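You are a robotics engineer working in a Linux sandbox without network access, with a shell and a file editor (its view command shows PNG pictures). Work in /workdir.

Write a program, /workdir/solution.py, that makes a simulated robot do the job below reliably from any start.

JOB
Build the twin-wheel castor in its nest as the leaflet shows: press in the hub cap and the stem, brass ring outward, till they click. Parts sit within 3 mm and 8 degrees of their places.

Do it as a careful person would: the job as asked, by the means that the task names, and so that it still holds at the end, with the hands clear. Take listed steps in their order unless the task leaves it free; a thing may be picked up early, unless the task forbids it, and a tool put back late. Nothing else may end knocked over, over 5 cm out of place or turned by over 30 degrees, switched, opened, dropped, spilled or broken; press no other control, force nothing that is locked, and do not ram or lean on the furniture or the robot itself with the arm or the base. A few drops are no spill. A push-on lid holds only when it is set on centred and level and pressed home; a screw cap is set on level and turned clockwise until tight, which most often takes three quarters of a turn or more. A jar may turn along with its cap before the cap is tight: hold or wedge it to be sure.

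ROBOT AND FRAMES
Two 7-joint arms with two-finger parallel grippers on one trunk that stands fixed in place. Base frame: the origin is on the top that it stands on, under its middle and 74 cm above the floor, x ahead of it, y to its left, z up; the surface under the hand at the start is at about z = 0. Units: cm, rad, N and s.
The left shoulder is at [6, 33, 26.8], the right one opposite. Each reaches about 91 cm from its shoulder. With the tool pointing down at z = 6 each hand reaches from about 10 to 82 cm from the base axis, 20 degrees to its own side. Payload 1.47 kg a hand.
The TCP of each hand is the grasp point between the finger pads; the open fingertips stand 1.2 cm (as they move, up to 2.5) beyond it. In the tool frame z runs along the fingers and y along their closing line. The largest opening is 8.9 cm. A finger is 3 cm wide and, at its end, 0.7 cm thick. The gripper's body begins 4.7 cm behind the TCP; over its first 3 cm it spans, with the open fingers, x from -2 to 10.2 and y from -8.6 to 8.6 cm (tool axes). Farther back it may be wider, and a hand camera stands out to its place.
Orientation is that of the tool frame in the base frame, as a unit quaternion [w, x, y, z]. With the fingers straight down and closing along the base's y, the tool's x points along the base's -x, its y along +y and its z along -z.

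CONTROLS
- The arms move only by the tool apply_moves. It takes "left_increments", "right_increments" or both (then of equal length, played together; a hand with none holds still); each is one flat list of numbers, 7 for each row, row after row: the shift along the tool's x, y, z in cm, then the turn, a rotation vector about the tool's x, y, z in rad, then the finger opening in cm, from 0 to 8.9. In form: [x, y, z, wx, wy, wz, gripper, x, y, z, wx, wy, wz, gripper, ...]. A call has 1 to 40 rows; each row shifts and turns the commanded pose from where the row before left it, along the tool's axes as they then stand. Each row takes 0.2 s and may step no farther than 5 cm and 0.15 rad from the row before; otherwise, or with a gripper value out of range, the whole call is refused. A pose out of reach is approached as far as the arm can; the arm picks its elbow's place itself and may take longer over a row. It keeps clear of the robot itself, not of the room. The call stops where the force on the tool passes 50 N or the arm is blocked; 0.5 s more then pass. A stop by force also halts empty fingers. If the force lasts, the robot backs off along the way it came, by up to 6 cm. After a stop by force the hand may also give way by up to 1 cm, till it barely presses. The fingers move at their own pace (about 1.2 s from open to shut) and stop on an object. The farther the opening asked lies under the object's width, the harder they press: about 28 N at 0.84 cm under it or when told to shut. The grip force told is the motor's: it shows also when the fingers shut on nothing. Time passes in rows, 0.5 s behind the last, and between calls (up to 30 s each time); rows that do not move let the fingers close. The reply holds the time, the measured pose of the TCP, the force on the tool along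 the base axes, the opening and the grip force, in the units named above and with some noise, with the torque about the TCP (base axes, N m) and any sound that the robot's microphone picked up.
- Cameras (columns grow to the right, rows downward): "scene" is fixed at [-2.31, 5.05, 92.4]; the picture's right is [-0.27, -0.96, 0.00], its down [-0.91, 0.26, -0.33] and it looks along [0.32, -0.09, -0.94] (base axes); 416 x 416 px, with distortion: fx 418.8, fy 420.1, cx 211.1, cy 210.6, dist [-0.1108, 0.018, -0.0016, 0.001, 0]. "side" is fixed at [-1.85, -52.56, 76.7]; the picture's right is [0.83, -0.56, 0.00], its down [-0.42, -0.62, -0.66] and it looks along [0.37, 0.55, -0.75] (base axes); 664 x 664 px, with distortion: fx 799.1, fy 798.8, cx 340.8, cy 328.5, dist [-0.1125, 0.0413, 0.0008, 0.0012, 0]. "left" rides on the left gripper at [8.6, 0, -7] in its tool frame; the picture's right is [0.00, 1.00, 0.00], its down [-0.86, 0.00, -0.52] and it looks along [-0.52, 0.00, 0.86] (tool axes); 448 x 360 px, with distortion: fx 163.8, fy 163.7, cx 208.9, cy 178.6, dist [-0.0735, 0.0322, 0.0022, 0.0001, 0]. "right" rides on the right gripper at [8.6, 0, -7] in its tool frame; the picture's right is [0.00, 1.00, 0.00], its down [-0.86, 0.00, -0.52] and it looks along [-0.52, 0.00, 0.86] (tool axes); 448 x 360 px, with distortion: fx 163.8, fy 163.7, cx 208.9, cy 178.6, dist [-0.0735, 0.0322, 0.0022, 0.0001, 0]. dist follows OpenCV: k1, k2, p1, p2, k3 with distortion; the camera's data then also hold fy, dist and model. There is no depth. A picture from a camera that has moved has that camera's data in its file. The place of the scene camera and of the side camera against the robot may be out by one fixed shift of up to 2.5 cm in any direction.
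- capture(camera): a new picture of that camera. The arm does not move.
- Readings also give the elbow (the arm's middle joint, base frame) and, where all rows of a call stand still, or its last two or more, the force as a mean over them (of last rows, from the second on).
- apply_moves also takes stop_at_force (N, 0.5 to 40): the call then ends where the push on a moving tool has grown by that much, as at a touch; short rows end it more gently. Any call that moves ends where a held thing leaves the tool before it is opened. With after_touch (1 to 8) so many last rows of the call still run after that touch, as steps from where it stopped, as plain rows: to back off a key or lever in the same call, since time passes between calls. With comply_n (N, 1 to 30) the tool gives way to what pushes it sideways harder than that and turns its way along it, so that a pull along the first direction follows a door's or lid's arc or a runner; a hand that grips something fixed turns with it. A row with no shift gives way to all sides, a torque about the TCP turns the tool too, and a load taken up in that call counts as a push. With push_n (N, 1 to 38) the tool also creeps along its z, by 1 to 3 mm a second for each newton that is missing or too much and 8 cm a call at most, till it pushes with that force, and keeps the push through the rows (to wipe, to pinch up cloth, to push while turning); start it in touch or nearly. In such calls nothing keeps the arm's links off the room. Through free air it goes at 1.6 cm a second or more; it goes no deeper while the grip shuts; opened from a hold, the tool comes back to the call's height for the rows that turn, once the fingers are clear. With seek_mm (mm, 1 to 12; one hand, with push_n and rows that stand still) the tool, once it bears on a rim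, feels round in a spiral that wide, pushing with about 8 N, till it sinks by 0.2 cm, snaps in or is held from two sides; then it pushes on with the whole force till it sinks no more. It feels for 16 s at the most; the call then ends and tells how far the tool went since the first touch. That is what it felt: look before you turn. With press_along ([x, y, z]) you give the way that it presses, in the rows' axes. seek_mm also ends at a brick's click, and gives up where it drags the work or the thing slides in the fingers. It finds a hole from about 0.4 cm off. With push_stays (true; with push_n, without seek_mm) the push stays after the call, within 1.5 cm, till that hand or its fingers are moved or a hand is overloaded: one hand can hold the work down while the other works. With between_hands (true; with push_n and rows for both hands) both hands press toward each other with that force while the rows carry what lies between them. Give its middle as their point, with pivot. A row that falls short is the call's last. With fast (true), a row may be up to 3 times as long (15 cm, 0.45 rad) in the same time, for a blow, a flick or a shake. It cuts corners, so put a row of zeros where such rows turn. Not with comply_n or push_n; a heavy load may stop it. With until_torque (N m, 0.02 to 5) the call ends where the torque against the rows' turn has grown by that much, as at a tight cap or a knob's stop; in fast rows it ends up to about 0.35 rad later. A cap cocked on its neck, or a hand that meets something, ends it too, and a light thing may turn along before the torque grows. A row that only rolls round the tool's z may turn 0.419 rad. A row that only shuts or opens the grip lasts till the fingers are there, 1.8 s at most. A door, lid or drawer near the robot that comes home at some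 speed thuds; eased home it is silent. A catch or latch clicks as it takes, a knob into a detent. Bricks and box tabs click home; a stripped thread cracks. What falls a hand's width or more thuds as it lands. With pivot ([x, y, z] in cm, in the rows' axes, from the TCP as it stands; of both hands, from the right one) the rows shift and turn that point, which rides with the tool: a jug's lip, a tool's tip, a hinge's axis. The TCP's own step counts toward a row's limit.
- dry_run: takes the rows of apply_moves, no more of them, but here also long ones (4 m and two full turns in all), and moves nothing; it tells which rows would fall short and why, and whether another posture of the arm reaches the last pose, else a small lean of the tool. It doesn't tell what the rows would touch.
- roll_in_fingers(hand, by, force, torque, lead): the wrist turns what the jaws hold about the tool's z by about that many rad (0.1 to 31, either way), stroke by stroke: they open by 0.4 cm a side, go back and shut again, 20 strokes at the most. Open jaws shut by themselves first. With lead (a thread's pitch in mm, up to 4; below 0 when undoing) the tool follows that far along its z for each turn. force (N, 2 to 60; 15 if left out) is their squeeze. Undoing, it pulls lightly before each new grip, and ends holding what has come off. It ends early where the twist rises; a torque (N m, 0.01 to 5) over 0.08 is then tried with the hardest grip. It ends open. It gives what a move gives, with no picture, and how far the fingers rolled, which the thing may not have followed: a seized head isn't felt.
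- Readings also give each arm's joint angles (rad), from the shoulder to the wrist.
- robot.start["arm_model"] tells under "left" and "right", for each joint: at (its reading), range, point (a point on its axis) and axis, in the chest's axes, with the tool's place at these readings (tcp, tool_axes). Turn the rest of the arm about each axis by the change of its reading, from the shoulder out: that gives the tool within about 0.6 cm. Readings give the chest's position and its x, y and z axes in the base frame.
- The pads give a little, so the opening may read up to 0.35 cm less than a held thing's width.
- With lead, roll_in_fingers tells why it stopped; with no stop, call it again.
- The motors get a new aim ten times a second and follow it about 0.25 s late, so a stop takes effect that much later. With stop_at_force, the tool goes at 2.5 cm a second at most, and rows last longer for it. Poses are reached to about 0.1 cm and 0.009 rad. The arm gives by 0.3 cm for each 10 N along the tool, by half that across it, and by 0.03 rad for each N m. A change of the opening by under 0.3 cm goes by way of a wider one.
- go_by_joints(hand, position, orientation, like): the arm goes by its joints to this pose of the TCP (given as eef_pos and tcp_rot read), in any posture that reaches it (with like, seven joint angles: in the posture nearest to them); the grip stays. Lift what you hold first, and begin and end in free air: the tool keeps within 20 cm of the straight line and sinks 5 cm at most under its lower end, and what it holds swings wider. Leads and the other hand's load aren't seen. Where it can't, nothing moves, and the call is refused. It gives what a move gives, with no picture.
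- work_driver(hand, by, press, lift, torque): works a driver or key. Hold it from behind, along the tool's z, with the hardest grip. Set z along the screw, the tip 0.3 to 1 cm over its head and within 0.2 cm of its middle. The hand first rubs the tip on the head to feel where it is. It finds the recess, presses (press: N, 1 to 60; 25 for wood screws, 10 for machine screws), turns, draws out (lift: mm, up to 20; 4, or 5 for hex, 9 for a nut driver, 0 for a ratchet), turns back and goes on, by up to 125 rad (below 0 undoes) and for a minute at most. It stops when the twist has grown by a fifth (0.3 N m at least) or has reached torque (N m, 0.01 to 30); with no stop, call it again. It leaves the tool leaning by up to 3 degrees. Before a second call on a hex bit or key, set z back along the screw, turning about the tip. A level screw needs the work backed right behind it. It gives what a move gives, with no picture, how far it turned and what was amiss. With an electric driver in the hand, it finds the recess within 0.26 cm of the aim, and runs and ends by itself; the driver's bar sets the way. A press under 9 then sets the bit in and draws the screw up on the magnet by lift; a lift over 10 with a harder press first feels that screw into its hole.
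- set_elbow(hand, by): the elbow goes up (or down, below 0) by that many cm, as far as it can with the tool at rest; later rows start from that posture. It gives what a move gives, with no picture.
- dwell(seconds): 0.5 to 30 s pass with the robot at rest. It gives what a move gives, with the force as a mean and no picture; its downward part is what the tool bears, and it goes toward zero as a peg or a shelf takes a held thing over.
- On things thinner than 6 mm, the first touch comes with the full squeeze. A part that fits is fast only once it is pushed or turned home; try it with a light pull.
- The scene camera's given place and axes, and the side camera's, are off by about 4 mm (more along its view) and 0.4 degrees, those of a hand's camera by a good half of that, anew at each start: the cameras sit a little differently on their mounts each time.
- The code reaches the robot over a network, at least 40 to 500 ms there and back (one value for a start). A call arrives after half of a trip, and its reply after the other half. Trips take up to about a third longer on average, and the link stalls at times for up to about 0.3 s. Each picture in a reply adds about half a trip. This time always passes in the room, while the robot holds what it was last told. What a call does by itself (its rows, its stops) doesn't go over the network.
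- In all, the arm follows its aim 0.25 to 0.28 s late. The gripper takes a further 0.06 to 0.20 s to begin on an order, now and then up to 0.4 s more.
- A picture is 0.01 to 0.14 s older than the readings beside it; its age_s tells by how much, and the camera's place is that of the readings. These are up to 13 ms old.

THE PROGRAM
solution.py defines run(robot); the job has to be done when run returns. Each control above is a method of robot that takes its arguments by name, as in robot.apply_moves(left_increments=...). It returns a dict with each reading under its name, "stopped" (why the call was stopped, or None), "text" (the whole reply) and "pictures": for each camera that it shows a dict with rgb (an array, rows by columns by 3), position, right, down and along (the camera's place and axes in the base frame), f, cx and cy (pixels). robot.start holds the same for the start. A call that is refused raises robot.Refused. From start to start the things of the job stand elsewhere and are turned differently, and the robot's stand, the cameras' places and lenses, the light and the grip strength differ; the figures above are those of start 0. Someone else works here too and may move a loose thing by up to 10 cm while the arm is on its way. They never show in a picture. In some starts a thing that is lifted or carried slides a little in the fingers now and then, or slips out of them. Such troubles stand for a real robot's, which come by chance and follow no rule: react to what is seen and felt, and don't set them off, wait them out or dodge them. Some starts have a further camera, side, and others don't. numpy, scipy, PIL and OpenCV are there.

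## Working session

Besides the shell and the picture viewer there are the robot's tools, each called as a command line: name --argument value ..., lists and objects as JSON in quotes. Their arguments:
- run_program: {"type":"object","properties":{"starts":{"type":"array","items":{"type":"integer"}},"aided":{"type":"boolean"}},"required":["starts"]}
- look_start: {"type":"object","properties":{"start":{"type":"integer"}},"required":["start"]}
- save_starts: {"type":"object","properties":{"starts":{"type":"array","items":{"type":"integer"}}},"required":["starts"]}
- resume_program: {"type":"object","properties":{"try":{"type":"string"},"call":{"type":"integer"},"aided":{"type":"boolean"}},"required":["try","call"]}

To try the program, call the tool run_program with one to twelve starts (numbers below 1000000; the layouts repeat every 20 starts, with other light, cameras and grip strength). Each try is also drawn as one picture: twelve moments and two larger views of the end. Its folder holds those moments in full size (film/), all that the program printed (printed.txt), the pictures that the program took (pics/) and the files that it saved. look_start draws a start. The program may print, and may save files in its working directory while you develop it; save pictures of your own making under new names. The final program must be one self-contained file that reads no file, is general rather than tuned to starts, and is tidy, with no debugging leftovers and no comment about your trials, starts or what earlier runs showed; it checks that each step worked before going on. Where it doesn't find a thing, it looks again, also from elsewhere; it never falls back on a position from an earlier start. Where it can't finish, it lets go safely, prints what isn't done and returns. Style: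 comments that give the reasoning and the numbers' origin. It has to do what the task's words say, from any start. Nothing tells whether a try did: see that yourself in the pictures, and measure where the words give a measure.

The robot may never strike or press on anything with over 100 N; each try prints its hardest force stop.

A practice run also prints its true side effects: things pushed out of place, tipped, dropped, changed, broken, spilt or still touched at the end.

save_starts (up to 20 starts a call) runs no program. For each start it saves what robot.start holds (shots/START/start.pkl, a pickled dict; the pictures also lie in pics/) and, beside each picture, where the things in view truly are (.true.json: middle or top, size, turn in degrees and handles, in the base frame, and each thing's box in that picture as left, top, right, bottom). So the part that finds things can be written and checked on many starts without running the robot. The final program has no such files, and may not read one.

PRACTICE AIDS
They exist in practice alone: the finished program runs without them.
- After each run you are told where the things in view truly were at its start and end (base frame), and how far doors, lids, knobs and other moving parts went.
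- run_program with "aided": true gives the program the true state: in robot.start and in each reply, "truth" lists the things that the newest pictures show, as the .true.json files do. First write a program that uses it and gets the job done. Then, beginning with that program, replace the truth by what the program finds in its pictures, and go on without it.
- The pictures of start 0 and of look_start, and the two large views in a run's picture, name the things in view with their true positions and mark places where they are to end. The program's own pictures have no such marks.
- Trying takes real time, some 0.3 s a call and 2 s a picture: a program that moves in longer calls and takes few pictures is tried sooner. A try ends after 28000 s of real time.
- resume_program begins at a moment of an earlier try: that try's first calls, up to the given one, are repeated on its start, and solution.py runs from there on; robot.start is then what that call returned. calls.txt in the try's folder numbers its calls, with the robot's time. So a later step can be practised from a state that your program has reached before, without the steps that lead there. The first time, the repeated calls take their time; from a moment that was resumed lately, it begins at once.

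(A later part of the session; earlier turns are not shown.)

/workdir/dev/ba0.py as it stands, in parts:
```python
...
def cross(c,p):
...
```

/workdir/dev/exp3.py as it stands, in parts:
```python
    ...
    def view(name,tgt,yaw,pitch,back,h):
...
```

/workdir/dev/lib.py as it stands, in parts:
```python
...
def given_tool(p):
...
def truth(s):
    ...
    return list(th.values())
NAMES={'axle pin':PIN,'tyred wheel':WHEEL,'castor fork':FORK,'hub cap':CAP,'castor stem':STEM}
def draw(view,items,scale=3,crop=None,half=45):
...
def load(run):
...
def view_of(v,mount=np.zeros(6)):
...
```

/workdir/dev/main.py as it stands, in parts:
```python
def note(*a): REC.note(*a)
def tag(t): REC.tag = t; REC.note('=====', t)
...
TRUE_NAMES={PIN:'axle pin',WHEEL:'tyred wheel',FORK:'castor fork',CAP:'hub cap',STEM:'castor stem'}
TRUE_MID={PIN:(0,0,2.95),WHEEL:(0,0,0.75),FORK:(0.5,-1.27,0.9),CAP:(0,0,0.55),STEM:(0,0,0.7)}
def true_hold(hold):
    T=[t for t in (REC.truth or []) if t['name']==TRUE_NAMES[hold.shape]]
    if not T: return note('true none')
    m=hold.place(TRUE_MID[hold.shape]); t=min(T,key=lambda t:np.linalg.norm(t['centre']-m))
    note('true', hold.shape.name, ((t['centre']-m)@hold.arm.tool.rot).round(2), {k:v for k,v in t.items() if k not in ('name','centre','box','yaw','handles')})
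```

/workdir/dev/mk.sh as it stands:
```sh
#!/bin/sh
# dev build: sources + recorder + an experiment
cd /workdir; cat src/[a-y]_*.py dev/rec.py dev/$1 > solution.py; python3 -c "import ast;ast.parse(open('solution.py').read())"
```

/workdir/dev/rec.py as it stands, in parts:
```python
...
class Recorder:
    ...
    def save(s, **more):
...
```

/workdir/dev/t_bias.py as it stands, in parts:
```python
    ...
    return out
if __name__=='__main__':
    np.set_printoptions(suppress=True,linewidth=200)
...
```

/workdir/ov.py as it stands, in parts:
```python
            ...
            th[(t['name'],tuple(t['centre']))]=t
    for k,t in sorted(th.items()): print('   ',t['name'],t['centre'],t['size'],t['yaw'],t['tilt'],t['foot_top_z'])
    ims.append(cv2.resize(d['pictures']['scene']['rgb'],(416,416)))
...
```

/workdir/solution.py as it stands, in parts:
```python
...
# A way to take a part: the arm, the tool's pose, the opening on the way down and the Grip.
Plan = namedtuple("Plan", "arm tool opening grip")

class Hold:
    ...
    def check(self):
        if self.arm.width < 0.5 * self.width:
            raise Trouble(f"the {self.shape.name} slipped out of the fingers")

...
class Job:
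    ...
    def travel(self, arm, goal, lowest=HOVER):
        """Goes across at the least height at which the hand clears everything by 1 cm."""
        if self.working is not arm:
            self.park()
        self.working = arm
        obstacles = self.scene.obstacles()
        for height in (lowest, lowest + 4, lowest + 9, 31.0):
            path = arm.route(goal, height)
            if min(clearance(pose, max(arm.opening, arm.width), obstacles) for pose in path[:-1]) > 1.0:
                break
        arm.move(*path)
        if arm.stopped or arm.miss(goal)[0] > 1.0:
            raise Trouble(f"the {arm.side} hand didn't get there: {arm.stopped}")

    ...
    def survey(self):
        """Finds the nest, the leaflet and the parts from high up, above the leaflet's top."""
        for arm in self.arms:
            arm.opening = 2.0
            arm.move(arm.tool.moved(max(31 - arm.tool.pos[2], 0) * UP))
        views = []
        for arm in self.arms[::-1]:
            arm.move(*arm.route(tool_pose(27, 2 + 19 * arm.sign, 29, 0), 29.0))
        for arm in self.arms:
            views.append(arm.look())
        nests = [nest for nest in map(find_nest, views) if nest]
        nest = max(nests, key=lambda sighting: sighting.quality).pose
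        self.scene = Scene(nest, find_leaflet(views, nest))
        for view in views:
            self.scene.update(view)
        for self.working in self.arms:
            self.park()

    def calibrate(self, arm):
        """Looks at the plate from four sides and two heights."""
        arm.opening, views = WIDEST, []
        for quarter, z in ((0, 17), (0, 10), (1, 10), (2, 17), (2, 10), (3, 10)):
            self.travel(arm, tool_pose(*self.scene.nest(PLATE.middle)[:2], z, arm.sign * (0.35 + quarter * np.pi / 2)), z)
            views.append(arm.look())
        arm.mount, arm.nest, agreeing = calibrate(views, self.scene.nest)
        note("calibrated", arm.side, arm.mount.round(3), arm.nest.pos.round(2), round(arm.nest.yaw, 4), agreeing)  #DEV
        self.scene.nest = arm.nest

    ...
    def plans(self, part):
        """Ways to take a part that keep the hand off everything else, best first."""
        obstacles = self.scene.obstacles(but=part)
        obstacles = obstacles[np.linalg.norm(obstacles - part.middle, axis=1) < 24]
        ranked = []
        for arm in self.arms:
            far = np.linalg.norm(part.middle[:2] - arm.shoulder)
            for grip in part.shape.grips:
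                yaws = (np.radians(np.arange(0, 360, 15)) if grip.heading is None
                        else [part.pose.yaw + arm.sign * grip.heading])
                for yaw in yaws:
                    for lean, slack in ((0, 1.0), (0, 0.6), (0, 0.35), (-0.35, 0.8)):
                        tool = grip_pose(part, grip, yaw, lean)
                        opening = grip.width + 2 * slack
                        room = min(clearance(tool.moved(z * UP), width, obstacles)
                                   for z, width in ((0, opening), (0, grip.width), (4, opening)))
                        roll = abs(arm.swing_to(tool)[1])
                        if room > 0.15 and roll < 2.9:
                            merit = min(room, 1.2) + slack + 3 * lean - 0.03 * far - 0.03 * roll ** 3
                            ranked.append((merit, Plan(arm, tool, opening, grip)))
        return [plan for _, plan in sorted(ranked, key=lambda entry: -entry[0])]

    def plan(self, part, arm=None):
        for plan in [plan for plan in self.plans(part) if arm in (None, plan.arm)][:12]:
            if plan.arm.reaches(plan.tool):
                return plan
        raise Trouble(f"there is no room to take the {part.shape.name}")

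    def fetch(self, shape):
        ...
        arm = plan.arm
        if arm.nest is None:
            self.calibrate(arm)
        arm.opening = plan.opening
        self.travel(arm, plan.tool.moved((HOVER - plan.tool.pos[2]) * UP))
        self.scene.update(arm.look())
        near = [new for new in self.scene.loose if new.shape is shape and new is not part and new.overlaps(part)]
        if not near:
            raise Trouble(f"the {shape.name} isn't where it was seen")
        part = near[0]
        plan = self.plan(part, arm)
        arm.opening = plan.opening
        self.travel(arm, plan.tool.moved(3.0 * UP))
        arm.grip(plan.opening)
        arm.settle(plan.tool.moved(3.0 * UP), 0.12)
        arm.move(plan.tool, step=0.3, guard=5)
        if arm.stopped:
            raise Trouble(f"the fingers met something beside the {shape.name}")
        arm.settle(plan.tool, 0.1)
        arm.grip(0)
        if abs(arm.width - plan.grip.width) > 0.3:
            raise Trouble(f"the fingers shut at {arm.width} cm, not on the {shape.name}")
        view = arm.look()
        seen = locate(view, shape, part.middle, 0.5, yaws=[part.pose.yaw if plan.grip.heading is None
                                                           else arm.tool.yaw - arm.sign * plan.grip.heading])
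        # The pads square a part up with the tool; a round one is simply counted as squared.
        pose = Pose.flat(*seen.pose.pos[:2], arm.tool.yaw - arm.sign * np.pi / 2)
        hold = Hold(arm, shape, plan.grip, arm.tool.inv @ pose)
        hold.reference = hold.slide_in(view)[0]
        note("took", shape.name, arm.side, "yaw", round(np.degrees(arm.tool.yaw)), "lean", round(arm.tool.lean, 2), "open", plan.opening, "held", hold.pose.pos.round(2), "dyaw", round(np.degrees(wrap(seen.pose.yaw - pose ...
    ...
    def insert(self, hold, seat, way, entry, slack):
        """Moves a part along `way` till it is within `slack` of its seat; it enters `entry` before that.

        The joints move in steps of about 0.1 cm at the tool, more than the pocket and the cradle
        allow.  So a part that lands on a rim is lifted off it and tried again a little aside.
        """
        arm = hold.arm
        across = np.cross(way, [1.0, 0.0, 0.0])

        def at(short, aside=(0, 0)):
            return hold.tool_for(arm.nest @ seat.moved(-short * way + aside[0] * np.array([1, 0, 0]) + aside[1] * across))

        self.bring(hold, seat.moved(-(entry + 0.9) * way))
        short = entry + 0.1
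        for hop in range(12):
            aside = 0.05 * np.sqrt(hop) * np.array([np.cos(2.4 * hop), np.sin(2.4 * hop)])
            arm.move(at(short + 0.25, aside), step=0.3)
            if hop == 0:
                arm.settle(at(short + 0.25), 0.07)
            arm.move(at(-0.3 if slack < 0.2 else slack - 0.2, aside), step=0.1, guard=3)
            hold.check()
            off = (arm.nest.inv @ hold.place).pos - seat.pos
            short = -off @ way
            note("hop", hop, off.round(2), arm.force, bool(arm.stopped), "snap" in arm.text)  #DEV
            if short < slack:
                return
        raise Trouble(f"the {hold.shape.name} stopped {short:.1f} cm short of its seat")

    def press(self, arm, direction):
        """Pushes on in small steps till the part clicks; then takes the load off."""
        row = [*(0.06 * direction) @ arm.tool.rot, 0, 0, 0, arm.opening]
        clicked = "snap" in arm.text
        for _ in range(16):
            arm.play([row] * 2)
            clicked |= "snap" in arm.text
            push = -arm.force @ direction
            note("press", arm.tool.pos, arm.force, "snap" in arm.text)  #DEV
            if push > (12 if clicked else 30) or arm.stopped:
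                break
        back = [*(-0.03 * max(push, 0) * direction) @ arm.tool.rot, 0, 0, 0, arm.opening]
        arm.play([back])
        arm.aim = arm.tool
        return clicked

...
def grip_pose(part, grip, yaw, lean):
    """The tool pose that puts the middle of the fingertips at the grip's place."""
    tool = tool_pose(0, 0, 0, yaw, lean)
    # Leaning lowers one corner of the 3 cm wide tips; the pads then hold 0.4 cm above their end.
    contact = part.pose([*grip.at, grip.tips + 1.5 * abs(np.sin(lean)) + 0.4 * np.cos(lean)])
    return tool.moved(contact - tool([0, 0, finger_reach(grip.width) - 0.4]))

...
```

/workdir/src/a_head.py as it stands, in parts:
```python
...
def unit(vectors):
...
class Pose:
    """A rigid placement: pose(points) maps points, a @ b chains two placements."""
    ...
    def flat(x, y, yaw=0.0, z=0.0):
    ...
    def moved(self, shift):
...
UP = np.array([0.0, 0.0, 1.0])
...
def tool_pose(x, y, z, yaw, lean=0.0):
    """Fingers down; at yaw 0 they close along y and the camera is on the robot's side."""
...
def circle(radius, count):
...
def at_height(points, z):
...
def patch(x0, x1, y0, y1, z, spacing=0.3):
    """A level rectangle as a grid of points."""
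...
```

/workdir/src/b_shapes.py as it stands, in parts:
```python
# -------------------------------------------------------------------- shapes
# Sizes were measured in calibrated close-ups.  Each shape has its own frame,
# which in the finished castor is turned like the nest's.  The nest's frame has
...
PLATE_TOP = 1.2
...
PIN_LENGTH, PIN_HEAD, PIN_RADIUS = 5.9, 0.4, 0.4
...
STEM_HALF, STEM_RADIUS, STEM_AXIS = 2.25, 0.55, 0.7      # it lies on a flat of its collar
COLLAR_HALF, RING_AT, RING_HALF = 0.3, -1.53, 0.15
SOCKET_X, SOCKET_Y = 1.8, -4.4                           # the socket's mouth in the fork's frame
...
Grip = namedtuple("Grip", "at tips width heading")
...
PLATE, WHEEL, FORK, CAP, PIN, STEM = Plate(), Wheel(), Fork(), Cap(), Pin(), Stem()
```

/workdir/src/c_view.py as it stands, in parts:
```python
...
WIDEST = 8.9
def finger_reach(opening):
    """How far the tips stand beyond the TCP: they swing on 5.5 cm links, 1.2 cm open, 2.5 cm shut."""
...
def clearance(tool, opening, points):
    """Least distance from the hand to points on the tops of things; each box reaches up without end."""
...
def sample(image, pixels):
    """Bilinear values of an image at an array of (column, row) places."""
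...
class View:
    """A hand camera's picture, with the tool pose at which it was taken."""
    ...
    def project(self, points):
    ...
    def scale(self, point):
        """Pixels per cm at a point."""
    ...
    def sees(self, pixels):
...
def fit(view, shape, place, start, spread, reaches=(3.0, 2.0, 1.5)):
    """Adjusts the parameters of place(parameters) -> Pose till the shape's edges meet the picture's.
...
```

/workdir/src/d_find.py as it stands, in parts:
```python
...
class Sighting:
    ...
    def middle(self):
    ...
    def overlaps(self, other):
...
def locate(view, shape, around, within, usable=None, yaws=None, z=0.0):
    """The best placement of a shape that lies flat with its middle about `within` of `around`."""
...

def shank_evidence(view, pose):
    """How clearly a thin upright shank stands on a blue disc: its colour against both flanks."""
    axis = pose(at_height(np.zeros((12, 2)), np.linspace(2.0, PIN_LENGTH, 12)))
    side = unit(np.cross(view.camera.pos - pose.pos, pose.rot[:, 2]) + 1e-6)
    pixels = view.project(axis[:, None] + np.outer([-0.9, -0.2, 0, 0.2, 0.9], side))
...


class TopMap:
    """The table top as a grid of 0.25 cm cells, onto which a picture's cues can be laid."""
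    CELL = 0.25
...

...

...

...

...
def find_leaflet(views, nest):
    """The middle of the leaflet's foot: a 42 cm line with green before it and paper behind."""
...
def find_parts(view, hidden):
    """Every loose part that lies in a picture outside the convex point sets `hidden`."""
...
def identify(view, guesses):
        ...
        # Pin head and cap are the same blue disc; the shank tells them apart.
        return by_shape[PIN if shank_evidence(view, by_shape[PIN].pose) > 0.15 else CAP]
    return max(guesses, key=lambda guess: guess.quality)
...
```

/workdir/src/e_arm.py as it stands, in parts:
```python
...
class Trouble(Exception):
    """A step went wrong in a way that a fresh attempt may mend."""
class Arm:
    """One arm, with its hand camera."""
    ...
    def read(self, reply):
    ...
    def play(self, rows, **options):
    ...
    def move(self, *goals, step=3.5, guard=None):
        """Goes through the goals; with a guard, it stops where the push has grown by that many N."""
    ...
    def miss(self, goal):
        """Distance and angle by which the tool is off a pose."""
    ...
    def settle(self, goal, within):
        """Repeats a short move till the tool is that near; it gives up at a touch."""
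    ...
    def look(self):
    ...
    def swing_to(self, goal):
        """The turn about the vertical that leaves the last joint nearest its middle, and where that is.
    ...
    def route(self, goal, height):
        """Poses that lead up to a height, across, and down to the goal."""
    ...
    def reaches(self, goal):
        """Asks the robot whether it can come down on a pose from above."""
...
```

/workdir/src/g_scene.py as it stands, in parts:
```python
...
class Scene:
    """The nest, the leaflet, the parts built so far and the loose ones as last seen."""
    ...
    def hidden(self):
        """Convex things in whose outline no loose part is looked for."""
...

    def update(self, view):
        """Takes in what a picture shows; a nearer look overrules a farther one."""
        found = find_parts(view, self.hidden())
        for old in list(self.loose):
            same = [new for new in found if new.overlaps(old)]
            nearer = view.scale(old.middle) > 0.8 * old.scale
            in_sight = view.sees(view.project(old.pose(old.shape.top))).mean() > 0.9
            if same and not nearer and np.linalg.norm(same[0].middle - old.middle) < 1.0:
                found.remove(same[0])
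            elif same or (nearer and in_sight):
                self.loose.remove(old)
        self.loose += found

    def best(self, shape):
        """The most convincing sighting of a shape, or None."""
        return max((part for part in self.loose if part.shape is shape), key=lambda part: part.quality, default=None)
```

```bash
cd /workdir; tail -8 runs/017_start3/log.txt | cut -c1-150; grep -n -B1 'captu' runs/017_start1/log.txt | sed -n '60,90p' | cut -c1-110; tail -16 runs/017_start0/log.txt | cut -c1-120
```

```text
31 dwell l  t65.1 p[21.13, 18.8, 10.96] yaw119.9 z[-0.006, 0.001] F[0.18, 0.09, 0.06] T[-0.03, -0.01, 0.0] w2.81 f0.0 j7 -0.16
32 captu l  | view 8
33 dwell l  t68.2 p[21.13, 18.81, 10.96] yaw119.9 z[-0.006, 0.001] F[-0.35, 0.05, 0.04] T[0.0, 0.03, 0.01] w2.81 f0.2 j7 -0.16
34 dwell l  t69.3 p[21.13, 18.8, 10.97] yaw119.9 z[-0.006, 0.001] F[-0.1, 0.14, 0.1] T[0.0, -0.03, -0.03] w2.81 f0.0 j7 -0.16
35 captu l  | view 9
36 apply l  3r d[0.02, -0.03, -7.99] g2.8 t70.9 p[21.17, 18.81, 18.97] yaw119.9 z[-0.004, 0.0] F[-0.3, -0.5, -0.5] T[0.0, 0.01, -0.02] w2.81 f0.2 j7 -
37 dwell l  t72.0 p[21.19, 18.8, 18.98] yaw119.9 z[-0.006, 0.001] F[0.2, 0.31, -0.27] T[0.0, -0.02, -0.01] w2.81 f0.0 j7 -0.16
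38 captu l  | view 10
102-92 dwell r  t163.3 p[24.3, -8.69, 2.55] yaw-119.9 z[0.002, 0.004] F[-0.26, -0.15, 0.13] T[0.01, 0.02, 0.02
103:93 captu r  | view 20
--
107-95 dwell r  t167.9 p[33.03, 11.88, 10.19] yaw-90.1 z[-0.003, 0.008] F[0.36, 0.15, -0.23] T[-0.04, 0.02, -0
108:96 captu r  | view 21
--
124-109 dwell r  t192.5 p[32.92, 12.01, 11.97] yaw-89.8 z[0.001, 0.004] F[0.0, 0.06, -0.27] T[0.02, -0.01, 0.0
125:110 captu r  | view 22
--
130-114 dwell l  t202.2 p[32.87, 39.71, 11.04] yaw89.9 z[-0.0, -0.006] F[-0.09, -0.19, 0.13] T[-0.02, 0.0, -0.
131:115 captu l  | view 23
--
140-124 dwell l  t214.9 p[32.92, 39.5, 2.67] yaw90.4 z[-0.0, 0.003] F[-0.12, 0.04, 0.09] T[0.03, 0.05, 0.0] w4
141:125 captu l  | view 24
--
145-127 dwell l  t219.8 p[33.48, 11.44, 10.11] yaw90.0 z[0.0, -0.0] F[-0.08, -0.14, -0.08] T[0.0, -0.05, 0.0] 
146:128 captu l  | view 25
--
156-135 dwell l  t236.2 p[33.5, 11.72, 11.9] yaw90.0 z[0.003, 0.003] F[-0.18, 0.09, -0.05] T[0.01, 0.0, 0.0] w
157:136 captu l  | view 26
--
161-139 dwell l  t241.3 p[42.44, 27.07, 11.11] yaw150.0 z[0.0, 0.008] F[0.22, 0.05, -0.08] T[-0.02, 0.0, -0.01
162:140 captu l  | view 27
--
165-143 dwell l  t245.9 p[42.43, 27.07, 11.02] yaw150.0 z[-0.001, -0.002] F[0.33, 0.22, 0.09] T[-0.01, 0.03, -
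166:144 captu l  | view 28
--
169-147 dwell l  t250.9 p[42.43, 27.07, 11.02] yaw150.0 z[-0.001, -0.002] F[0.02, -0.01, -0.19] T[-0.01, 0.0, 
170:148 captu l  | view 29
--
174-151 dwell l  t257.6 p[31.03, 20.87, 11.04] yaw90.2 z[-0.0, 0.006] F[-0.03, 0.05, -0.11] T[-0.03, 0.02, -0.
143 apply r  19r d[10.14, 6.69, -0.73] g7.0 t233.7 p[35.05, -18.09, 10.93] yaw-164.7 z[-0.001, -0.004] F[0.0, 0.2, 0.5] 
144 dwell r  t234.9 p[35.06, -18.07, 10.93] yaw-164.8 z[0.001, -0.004] F[0.17, 0.08, 0.13] T[0.03, 0.01, -0.01] w6.98 f0
145 captu r  | view 26
146 dry_r r  5r d[0.26, -0.07, 8.41] g7.0 | every row is in reach
147 apply r  8r d[0.27, -0.07, 5.41] g7.0 t238.8 p[35.24, -17.95, 5.6] yaw-135.0 z[0.001, 0.003] F[-0.3, -0.2, -0.6] T[0
148 apply r  3r d[0.0, 0.0, 0.0] g7.0 t240.1 p[35.24, -17.96, 5.57] yaw-135.1 z[0.001, 0.003] F[-0.11, 0.06, -0.17] T[0.
149 apply r {'stop_at': 5} 11r d[0.0, -0.02, 3.01] g7.0 t243.0 p[35.1, -17.92, 2.5] yaw-135.0 z[0.001, 0.003] F[0.3, -0.
150 apply r {'stop_at': 5} 1r d[0.03, 0.02, -0.02] g7.0 t243.8 p[35.1, -17.92, 2.51] yaw-135.1 z[0.001, 0.003] F[-0.1, 0
151 apply r {'stop_at': 5} 1r d[0.03, 0.02, -0.02] g7.0 t244.8 p[35.11, -17.92, 2.6] yaw-135.1 z[0.001, 0.003] F[-1.1, -
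152 apply r  3r d[0.0, 0.0, 0.0] g0.0 t247.1 p[35.11, -17.91, 2.59] yaw-135.1 z[0.001, 0.003] F[-0.12, -0.05, -0.15] T[-
153 dwell r  t248.2 p[35.11, -17.92, 2.59] yaw-135.1 z[0.001, 0.003] F[-0.03, -0.01, -0.06] T[-0.01, 0.0, 0.0] w0.0 f22.
154 dwell r  t249.4 p[35.11, -17.91, 2.59] yaw-135.1 z[0.001, 0.003] F[-0.52, 0.08, -0.01] T[0.02, 0.03, 0.0] w0.0 f22.1
155 captu r  | view 27
156 apply r  3r d[-0.03, -0.04, -8.01] g0.0 t250.9 p[35.17, -18.1, 10.57] yaw-135.1 z[0.002, 0.005] F[-0.3, -0.8, -0.4] 
157 dwell r  t252.1 p[35.16, -18.09, 10.55] yaw-135.1 z[0.001, 0.003] F[-0.25, -0.24, 0.09] T[0.0, 0.0, -0.01] w0.0 f22.
158 captu r  | view 28
```

```bash
cd /workdir/dev; python3 show.py h0 c2 017_start3 8 017_start1 27 017_start0 26 27
```

```text
(no output)
```

View /workdir/v/a.png

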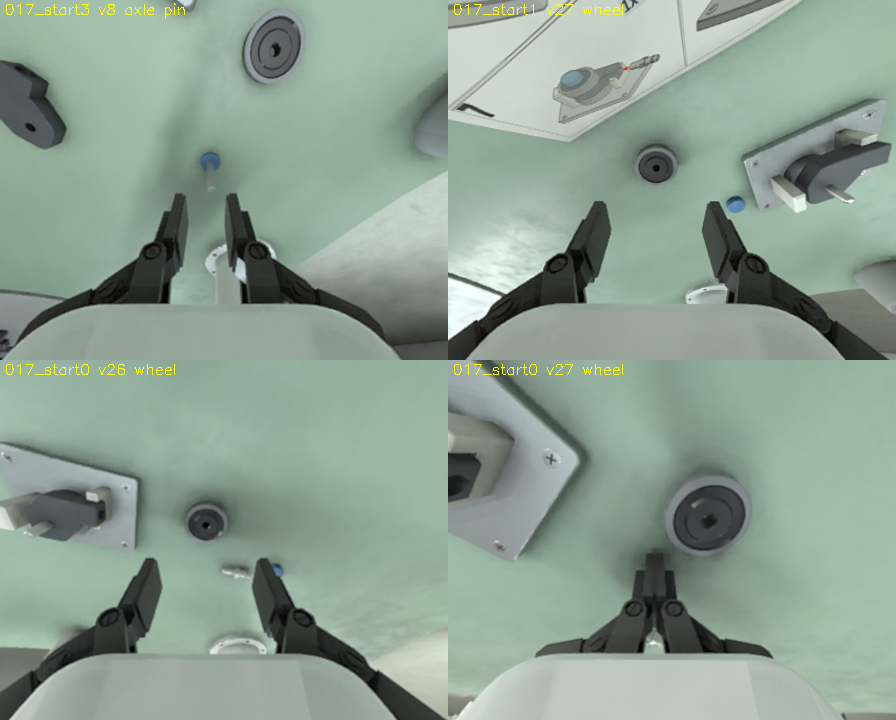

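```bash
cd /workdir/dev; cat > t_blue.py <<'E'
from lib import *
from multiprocessing import Pool
def notch(view,pose):
    blue=view.cues['blue']
    foot=sample(blue,view.project(pose(at_height(np.zeros((4,2)),np.linspace(0.6,1.3,4))))).mean()
    ring=np.percentile(sample(blue,view.project(pose(at_height(circle(0.8,12)[0],0.4)))),70)
    return 1-foot/max(ring,0.1)
def feats(v,T,tag):
    out=[]
    for t in T:
        sh=NAMES.get(t['name'])
        if sh not in (PIN,CAP) or abs(t['foot_top_z'][0])>0.15: continue
        c=np.array(t['centre'])*[1,1,0]
        if not v.sees(v.project(c+patch(-1.5,1.5,-1.5,1.5,0.5))).all() or v.scale(c)>20: continue
        p=locate(v,PIN,c,1.0); k=locate(v,CAP,c,1.0)
        if max(p.quality,k.quality)<0.3: continue
        out.append((sh.name,v.scale(c),shank_evidence(v,p.pose),notch(v,p.pose),p.quality,k.quality,tag))
    return out
def one(a):
    out=[]
    if isinstance(a,int):
        f=sorted(glob.glob(f'/workdir/runs/00[67]_start{a}/shots.pkl'))[-1]
        for _,p,_ in pickle.load(open(f,'rb')): out+=feats(View(p,given_tool(p),8.9,np.zeros(6)),truth(a),str(a))
    else:
        d=load(a)
        for i,r in enumerate(d['views']):
            if r['truth']: out+=feats(view_of(r,d['mounts'][r['side']]),r['truth'],f'{a} {i}')
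    return out
if __name__=='__main__':
    runs=[f.split('/')[-2] for f in glob.glob('/workdir/runs/01[57]_*/views.pkl')]
    res=sum(Pool(2).map(one,list(range(20))+runs),[])
    pickle.dump(res,open('/tmp/blue.pkl','wb'))
    for name in ('axle pin','hub cap'):
        for lo,hi in ((0,4.5),(4.5,7),(7,20)):
            q=np.array([r[2:6] for r in res if r[0]==name and lo<=r[1]<hi])
            print(name,lo,hi,len(q),'shank',np.percentile(q[:,0],[0,5,50,95,100]).round(2),'notch',np.percentile(q[:,1],[0,5,50,95,100]).round(2))
E
time python3 t_blue.py
```

```text
axle pin 0 4.5 14 shank [0.18 0.25 0.37 0.48 0.52] notch [0.44 0.49 0.58 0.8  0.8 ]
axle pin 4.5 7 77 shank [0.06 0.28 0.51 0.87 1.11] notch [0.48 0.54 0.85 0.99 1.  ]
axle pin 7 20 97 shank [0.08 0.18 0.47 0.76 1.21] notch [0.48 0.78 0.94 1.   1.  ]
hub cap 0 4.5 28 shank [0.01 0.01 0.05 0.08 0.2 ] notch [-0.18 -0.16 -0.05  0.25  0.3 ]
hub cap 4.5 7 71 shank [0.   0.01 0.04 0.09 0.26] notch [-0.1  -0.06  0.    0.36  0.86]
hub cap 7 20 86 shank [0.   0.02 0.05 0.14 0.23] notch [-0.01  0.    0.07  0.38  0.57]
real	0m44.049s
user	1m17.149s
sys	0m4.267s
```

```bash
cd /workdir/dev; python3 - <<'E'
import pickle,numpy as np
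res=pickle.load(open('/tmp/blue.pkl','rb'))
f=lambda r:r[3]+np.minimum(r[2],0.3)*1.5
for n in ('axle pin','hub cap'):
    q=sorted([r for r in res if r[0]==n],key=f,reverse=n=='hub cap')[:7]
    for r in q: print(n,np.round(r[1:6],2),round(f(r),2),r[6])
E
```

```text
axle pin [4.12 0.18 0.52 0.81 0.43] 0.8 8
axle pin [4.57 0.22 0.52 0.57 0.4 ] 0.85 12
axle pin [4.09 0.35 0.44 0.7  0.5 ] 0.89 11
axle pin [4.77 0.38 0.48 0.7  0.45] 0.93 015_start17 1
axle pin [7.   0.63 0.48 0.66 0.34] 0.93 017_start2 2
axle pin [5.01 0.82 0.5  0.53 0.23] 0.95 18
axle pin [3.8  0.34 0.51 0.85 0.43] 0.96 5
hub cap [6.91 0.03 0.86 0.31 0.17] 0.91 015_start1 4
hub cap [6.88 0.03 0.77 0.34 0.17] 0.81 017_start1 4
hub cap [12.44  0.16  0.57  0.52  0.45] 0.81 015_start1 11
hub cap [6.46 0.05 0.65 0.63 0.3 ] 0.73 017_start1 26
hub cap [14.47  0.08  0.49  0.78  0.84] 0.6 017_start2 11
hub cap [13.51  0.07  0.46  0.82  0.83] 0.57 017_start2 10
hub cap [6.29 0.05 0.45 0.56 0.73] 0.52 015_start4 25
```

```bash
cd /workdir/dev; cat > t_c.py <<'E'
from lib import *
ims=[]
for run,i,name in (('015_start1',4,'hub cap'),('015_start1',11,'hub cap'),('017_start1',26,'hub cap'),('017_start2',11,'hub cap'),('017_start2',2,'axle pin'),('017_start3',8,'axle pin')):
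    d=load(run); r=d['views'][i]; v=view_of(r,d['mounts'][r['side']]); t=[t for t in r['truth'] if t['name']==name][0]
    ims.append(draw(v,[],4,np.array(t['centre'])*[1,1,0.2],22))
Image.fromarray(np.hstack(ims)).save('/workdir/v/a.png')
E
python3 t_c.py
```

```text
(no output)
```

View /workdir/v/a.png

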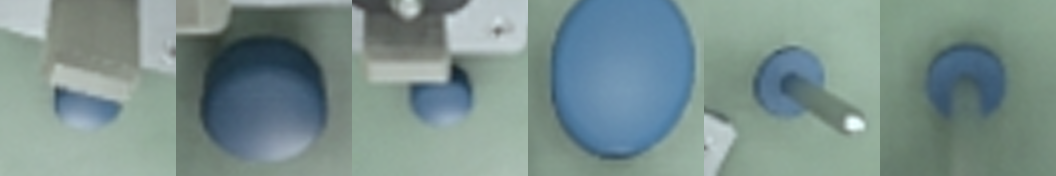

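```bash
cd /workdir; python3 - <<'E'
p='src/d_find.py'; s=open(p).read()
a=s.index("def shank_evidence"); b=s.index("class TopMap")
s=s[:a]+'''def has_shank(view, pose):
    """Whether a blue disc is the pin's head: the shank cuts a notch into it and differs from both flanks."""
    def blue(points):
        return sample(view.cues["blue"], view.project(points))

    def axis(low, high):
        return pose(at_height(np.zeros((12, 2)), np.linspace(low, high, 12)))

    disc = np.percentile(blue(pose(at_height(circle(0.8, 12)[0], PIN_HEAD))), 70)
    notch = 1 - blue(axis(0.55, 1.1)).mean() / max(disc, 0.1)
    side = unit(np.cross(view.camera.pos - pose.pos, pose.rot[:, 2]) + 1e-6)
    lanes = sample(view.image, view.project(axis(2.0, PIN_LENGTH)[:, None] + np.outer([-0.9, -0.2, 0, 0.2, 0.9], side)))
    apart = np.minimum(*(np.linalg.norm(lanes[:, 1:4] - lanes[:, k, None], axis=2) for k in (0, 4))).max(1)
    return notch + 1.5 * min(np.mean(apart * (1 - blue(axis(2.0, PIN_LENGTH)))), 0.3) > 0.7


'''+s[b:]
s=s.replace('''        return by_shape[PIN if shank_evidence(view, by_shape[PIN].pose) > 0.15 else CAP]''','''        return by_shape[PIN if has_shank(view, by_shape[PIN].pose) else CAP]''')
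open(p,'w').write(s)

p='src/g_scene.py'; s=open(p).read()
a=s.index("    def update(self, view):"); b=s.index("    def best(")
s=s[:a]+'''    def update(self, view):
        """Takes in what a picture shows and returns it; a far look doesn't overrule a near one."""
        found = find_parts(view, self.hidden())
        fresh = list(found)
        for old in list(self.loose):
            same = [new for new in fresh if new.overlaps(old)]
            nearer = view.scale(old.middle) > 0.8 * min(old.scale, 8.0)
            in_sight = view.sees(view.project(old.pose(old.shape.top))).mean() > 0.9
            if same and not nearer and np.linalg.norm(same[0].middle - old.middle) < 1.0:
                fresh.remove(same[0])
            elif same or (nearer and in_sight):
                self.loose.remove(old)
        self.loose += fresh
        return found

    def forget(self, part):
        self.loose = [other for other in self.loose if not other.overlaps(part)]

'''+s[b:]
open(p,'w').write(s)
E
cat > src/h_job.py <<'E'


# -------------------------------------------------------------------- the job

# A step: the part, its seat in the nest's frame, the way it goes in, how far before its seat
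# it first meets the work, and how near to the seat it comes without being pressed.
Step = namedtuple("Step", "shape seat way entry slack")

PIN_TIP = 0.75 + PIN_LENGTH


def threaded(shape, z, entry, slack):
    return Step(shape, Pose((0, 0, z)), -UP, entry - z, slack)


# The leaflet's order.  The heights follow from the parts' thicknesses and were confirmed by touch.
STEPS = [threaded(PIN, 0.75, PLATE_TOP, 0.2), threaded(WHEEL, 1.22, PIN_TIP, 0.3),
         threaded(FORK, 2.73, PIN_TIP, 0.3), threaded(WHEEL, 4.52, PIN_TIP, 0.3), threaded(CAP, 6.1, PIN_TIP, 0.3),
         Step(STEM, Pose((SOCKET_X, SOCKET_Y - COLLAR_HALF, 3.63 - STEM_AXIS)), np.array([0.0, 1.0, 0.0]),
              STEM_HALF - COLLAR_HALF, 0.7)]
HOVER = 11.0                                     # the fingertips then pass 1.3 cm over the finished castor

# A way to take a part: the arm, the tool's pose, the opening on the way down and the Grip.
Plan = namedtuple("Plan", "arm tool opening grip")


def grip_pose(part, grip, yaw, lean):
    """The tool pose that puts the middle of the fingertips at the grip's place."""
    tool = tool_pose(0, 0, 0, yaw, lean)
    # Leaning lowers one corner of the 3 cm wide tips; the pads then hold 0.4 cm above their end.
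    contact = part.pose([*grip.at, grip.tips + 1.5 * abs(np.sin(lean)) + 0.4 * np.cos(lean)])
    return tool.moved(contact - tool([0, 0, finger_reach(grip.width) - 0.4]))


class Hold:
    """A part in the fingers: its pose in the tool frame, as taken and as it sits now."""

    def __init__(self, part, plan, view):
        self.arm, self.shape, self.plan = plan.arm, part.shape, plan
        tool, grip = self.arm.tool, plan.grip
        # The pads centre a part and square it up with the tool; a round one simply counts as squared.
        yaw = tool.yaw - self.arm.sign * (np.pi / 2 if grip.heading is None else grip.heading)
        seen = locate(view, self.shape, part.middle, 0.5, yaws=[yaw], z=part.pose.pos[2])
        # Along the pads, the far look and the near one err to opposite sides.
        pose = Pose.flat(*(seen.pose.pos + part.pose.pos)[:2] / 2, yaw, part.pose.pos[2])
        self.taken = tool.inv @ pose
        self.taken = self.pose = self.taken.moved([0, -self.taken([*grip.at, grip.tips])[1], 0])
        self.width = self.arm.width
        self.reference = self.sag_in(view, [0.0])
        note("took", self.shape.name, self.arm.side, "yaw", round(np.degrees(tool.yaw)), "lean", round(tool.lean, 2), "open", plan.opening, "near-far", ((seen.pose.pos - part.pose.pos) @ tool.rot)[:2].round(2), "q", round(part.quality, 2), round(seen.quality, 2), "ref", np.round(self.reference, 2), "w", self.width)  #DEV

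    def tool_for(self, place):
        return place @ self.pose.inv

    @property
    def place(self):
        return self.arm.tool @ self.pose

    @property
    def lost(self):
        return self.arm.width < 0.5 * self.width

    def check(self):
        if self.lost:
            raise Trouble(f"the {self.shape.name} slipped out of the fingers")

    def sag_in(self, view, guesses):
        """How far the part has slid down between the pads, and how well that explains the picture."""
        fits = [fit(view, self.shape, lambda sag: (view.tool @ self.taken).moved(-sag[0] * UP), [guess], [0.5])
                for guess in guesses]
        sag, agreement = max(fits, key=lambda result: result[1])
        return sag[0], agreement

    def look_again(self):
        self.check()
        sag, agreement = self.sag_in(self.arm.look(), np.arange(0, 1.3, 0.3))
        self.check()
        sag -= self.reference[0]
        true_hold(self, "sag", round(sag, 2), round(agreement, 2), "w", self.arm.width)  #DEV
        # Less than 0.12 cm is within what a change of background and light does to the fit.
        self.pose = self.taken.moved(-sag * (abs(sag) > 0.12) * UP @ self.arm.tool.rot)


class Job:
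    def __init__(self, robot):
        self.arms = [Arm(robot, "left"), Arm(robot, "right")]
        self.scene = None
        self.working = None                      # the arm that is out over the table
        self.hold = None

    # ---- getting about

    def travel(self, arm, goal, lowest=HOVER):
        """Goes across at the least height at which the hand clears everything by 1 cm."""
        if self.working is not arm:
            self.park()
        self.working = arm
        obstacles = self.scene.obstacles()
        for height in (lowest, lowest + 4, lowest + 9, 31.0):
            path = arm.route(goal, height)
            if min(clearance(pose, max(arm.opening, arm.width), obstacles) for pose in path[:-1]) > 1.0:
                break
        arm.move(*path)
        if arm.stopped or arm.miss(goal)[0] > 1.0:
            raise Trouble(f"the {arm.side} hand didn't get there: {arm.stopped}")

    def park(self):
        arm, self.working = self.working, None
        if arm:
            arm.move(*arm.route(tool_pose(28, 42 * arm.sign, 31, arm.sign * np.pi / 2), 31.0))

    def survey(self):
        """Finds the nest, the leaflet and the parts from high up, above the leaflet's top."""
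        for arm in self.arms:
            arm.opening = 2.0
            arm.move(arm.tool.moved(max(31 - arm.tool.pos[2], 0) * UP))
        views = []
        for arm in self.arms[::-1]:
            arm.move(*arm.route(tool_pose(27, 2 + 19 * arm.sign, 29, 0), 29.0))
        for arm in self.arms:
            views.append(arm.look())
        nests = [nest for nest in map(find_nest, views) if nest]
        nest = max(nests, key=lambda sighting: sighting.quality).pose
        self.scene = Scene(nest, find_leaflet(views, nest))
        for view in views:
            self.scene.update(view)
        for self.working in self.arms:
            self.park()

    def calibrate(self, arm):
        """Looks at the plate from four sides and two heights."""
        arm.opening, views = WIDEST, []
        for quarter, z in ((0, 17), (0, 10), (1, 10), (2, 17), (2, 10), (3, 10)):
            self.travel(arm, tool_pose(*self.scene.nest(PLATE.middle)[:2], z, arm.sign * (0.35 + quarter * np.pi / 2)), z)
            views.append(arm.look())
        arm.mount, arm.nest, agreeing = calibrate(views, self.scene.nest)
        note("calibrated", arm.side, arm.nest.pos[:2].round(2), round(arm.nest.yaw, 4), agreeing)  #DEV
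        self.scene.nest = arm.nest

    def search(self, shape):
        """Looks from one place after another till a part of that shape is in sight."""
        nest = self.scene.nest.pos
        arms = sorted(self.arms, key=lambda arm: arm is not self.working)
        places = [(arms[0], tool_pose(*nest[:2], 22, arms[0].sign * quarter * np.pi / 2)) for quarter in (1, 0, -1)]
        places += [(arm, tool_pose(x, 2 + y * arm.sign, 29, arm.sign * yaw))
                   for arm in arms for x, y, yaw in ((27, 19, 0), (27, 19, 2.6), (36, 36, 0.6))]
        for arm, place in places:
            if self.scene.best(shape):
                break
            arm.opening = 2.0
            self.travel(arm, place)
            self.scene.update(arm.look())
        if not self.scene.best(shape):
            raise Trouble(f"the {shape.name} isn't to be found")
        return self.scene.best(shape)

    # ---- taking a part

    def plans(self, part):
        """Ways to take a part that keep the hand off everything else, best first."""
        obstacles = self.scene.obstacles(but=part)
        obstacles = obstacles[np.linalg.norm(obstacles - part.middle, axis=1) < 24]
        ranked = []
        for arm in self.arms:
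            far = np.linalg.norm(part.middle[:2] - arm.shoulder)
            for grip in part.shape.grips:
                yaws = (np.radians(np.arange(0, 360, 15)) if grip.heading is None
                        else [part.pose.yaw + arm.sign * grip.heading])
                for yaw in yaws:
                    for lean, slack in ((0, 1.0), (0, 0.6), (0, 0.35), (-0.35, 0.8)):
                        tool = grip_pose(part, grip, yaw, lean)
                        opening = grip.width + 2 * slack
                        room = min(clearance(tool.moved(z * UP), width, obstacles)
                                   for z, width in ((0, opening), (0, grip.width), (4, opening)))
                        roll = abs(arm.swing_to(tool)[1])
                        if room > 0.15 and roll < 2.9:
                            merit = min(room, 1.2) + slack + 3 * lean - 0.03 * far - 0.03 * roll ** 3
                            ranked.append((merit, Plan(arm, tool, opening, grip)))
        return [plan for _, plan in sorted(ranked, key=lambda entry: -entry[0])]

    def plan(self, part, arm=None):
        for plan in [plan for plan in self.plans(part) if arm in (None, plan.arm)][:12]:
            if plan.arm.reaches(plan.tool):
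                return plan
        raise Trouble(f"there is no room to take the {part.shape.name}")

    def fetch(self, shape):
        part = self.search(shape)
        plan = self.plan(part)
        arm = plan.arm
        if arm.nest is None:
            self.calibrate(arm)
        arm.opening = plan.opening
        self.travel(arm, plan.tool.moved((HOVER - plan.tool.pos[2]) * UP))
        self.scene.forget(part)
        near = [new for new in self.scene.update(arm.look()) if new.shape is shape and new.overlaps(part)]
        if not near:
            raise Trouble(f"the {shape.name} isn't where it was seen")
        part = near[0]
        plan = self.plan(part, arm)
        arm.opening = plan.opening
        self.travel(arm, plan.tool.moved(3.0 * UP))
        arm.grip(plan.opening)
        arm.settle(plan.tool.moved(3.0 * UP), 0.12)
        self.scene.forget(part)
        arm.move(plan.tool, step=0.3, guard=5)
        if arm.stopped:
            raise Trouble(f"the fingers met something beside the {shape.name}")
        arm.settle(plan.tool, 0.1)
        arm.grip(0)
        if abs(arm.width - plan.grip.width) > 0.3:
            raise Trouble(f"the fingers shut at {arm.width} cm, not on the {shape.name}")
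        self.hold = Hold(part, plan, arm.look())

    # ---- putting it in

    def carry(self, place):
        """Takes the held part to a place, over the top of the work."""
        hold = self.hold
        try:
            self.travel(hold.arm, hold.tool_for(place), PIN_TIP + 1.6 + hold.arm.tool.pos[2] - hold.place.pos[2])
        finally:
            hold.check()

    def insert(self, step):
        """Moves the held part in till it rests on its seat or is ready to be pressed home.

        The joints move in steps of about 0.1 cm at the tool, more than the pocket and the cradle
        allow.  So a part that lands on a rim is lifted off it and tried again a little aside.
        """
        hold, arm = self.hold, self.hold.arm
        across = np.array([(1.0, 0.0, 0.0), np.cross(step.way, (1.0, 0.0, 0.0))])

        def at(short, aside=(0, 0)):
            return arm.nest @ step.seat.moved(aside @ across - short * step.way)

        def remaining():
            return (step.seat.pos - (arm.nest.inv @ hold.place).pos) @ step.way

        self.carry(at(step.entry + 1.3))
        hold.look_again()
        short = step.entry + 0.1
        for hop in range(10):
            aside = 0.05 * np.sqrt(hop) * np.array([np.cos(2.4 * hop), np.sin(2.4 * hop)])
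            arm.move(hold.tool_for(at(short + 0.25, aside)), step=0.3)
            if hop == 0:
                arm.settle(hold.tool_for(at(short + 0.25)), 0.07)
            arm.move(hold.tool_for(at(0.5 if hold.shape is STEM else -0.3, aside)), step=0.1, guard=3)
            note("hop", hop, ((arm.nest.inv @ hold.place).pos - step.seat.pos).round(2), arm.force, bool(arm.stopped), "snap" in arm.text)  #DEV
            hold.check()
            if remaining() > step.slack:
                hold.look_again()
            short = remaining()
            if short < step.slack:
                return
        raise Trouble(f"the {hold.shape.name} stopped {short:.1f} cm short of its seat")

    def press(self, arm, direction):
        """Pushes on in small steps till the part clicks; then takes the load off."""
        row = [*(0.06 * direction) @ arm.tool.rot, 0, 0, 0, arm.opening]
        clicked = "snap" in arm.text
        for _ in range(16):
            arm.play([row] * 2)
            clicked |= "snap" in arm.text
            push = -arm.force @ direction
            if "snap" in arm.text: note("snap at", round(push, 1), ((arm.nest.inv @ self.hold.place).pos).round(2))  #DEV
            if push > (12 if clicked else 30) or arm.stopped:
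                break
        back = [*(-0.03 * max(push, 0) * direction) @ arm.tool.rot, 0, 0, 0, arm.opening]
        arm.play([back])
        arm.aim = arm.tool
        return clicked

    def rise(self, arm):
        arm.move(arm.tool.moved(max(HOVER + 1 - arm.tool.pos[2], 0) * UP))

    def let_go(self):
        arm, self.hold = self.hold.arm, None
        arm.grip(arm.width + 1.2)
        self.rise(arm)

    def put_back(self):
        """Sets the held part down where it was taken; a fresh grip then sits square again."""
        hold, arm = self.hold, self.hold.arm
        if hold.shape is STEM:
            arm.move(arm.tool.moved(-(STEM_HALF + 0.5) * arm.nest.rot[:, 1]), step=0.3)
        home = hold.plan.tool @ hold.taken
        self.carry(home.moved(2.5 * UP))
        arm.move(hold.tool_for(home.moved(-0.2 * UP)), step=0.15, guard=3)
        self.let_go()

    def recover(self):
        """Empties the hand and looks at what lies about it."""
        arm = self.working
        if self.hold and not self.hold.lost:
            self.put_back()
        self.hold = None
        if arm:
            arm.grip(max(arm.width + 0.6, 2.0))
            self.rise(arm)
            self.scene.update(arm.look())

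    def seated(self, step):
        arm = self.working
        view = arm.look()
        seat = arm.nest @ step.seat
        off, agreement = fit(view, step.shape, lambda off: seat.moved([*off, 0]), (0, 0), (0.3, 0.3))
        note("seated", step.shape.name, off.round(2), round(agreement, 2))  #DEV
        return True

    def build(self, step):
        self.fetch(step.shape)
        arm = self.hold.arm
        self.insert(step)
        if step.shape in (CAP, STEM) and not self.press(arm, arm.nest.rot @ step.way):
            raise Trouble(f"the {step.shape.name} didn't click")
        self.let_go()
        self.seated(step)

    def run(self):
        self.survey()
        for step in STEPS:
            tag(step.shape.name)  #DEV
            for attempt in range(5):
                try:
                    self.build(step)
                    break
                except Trouble as trouble:
                    print(trouble)
                    note("TROUBLE", trouble)  #DEV
                    if "to be found" in str(trouble) or "no room" in str(trouble): return  #DEV
                    self.recover()
            else:
                return
            self.scene.built.append((step.shape, step.seat))
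        self.park()
        print("done")
E
python3 - <<'E'
p='/workdir/dev/main.py'; s=open(p).read()
s=s[:s.index('def true_hold')]+'''def true_hold(hold,*more):
    T=[t for t in (REC.truth or []) if t['name']==TRUE_NAMES[hold.shape]]
    if not T: return note('inhand',*more)
    m=(hold.arm.tool@hold.taken)(TRUE_MID[hold.shape]); t=min(T,key=lambda t:np.linalg.norm(t['centre']-m))
    note('inhand', hold.shape.name, ((t['centre']-m)@hold.arm.tool.rot).round(2), 'tilt', t['tilt'], *more)
'''
open(p,'w').write(s)
E
dev/mk.sh main.py
```

```text
(no output)
```

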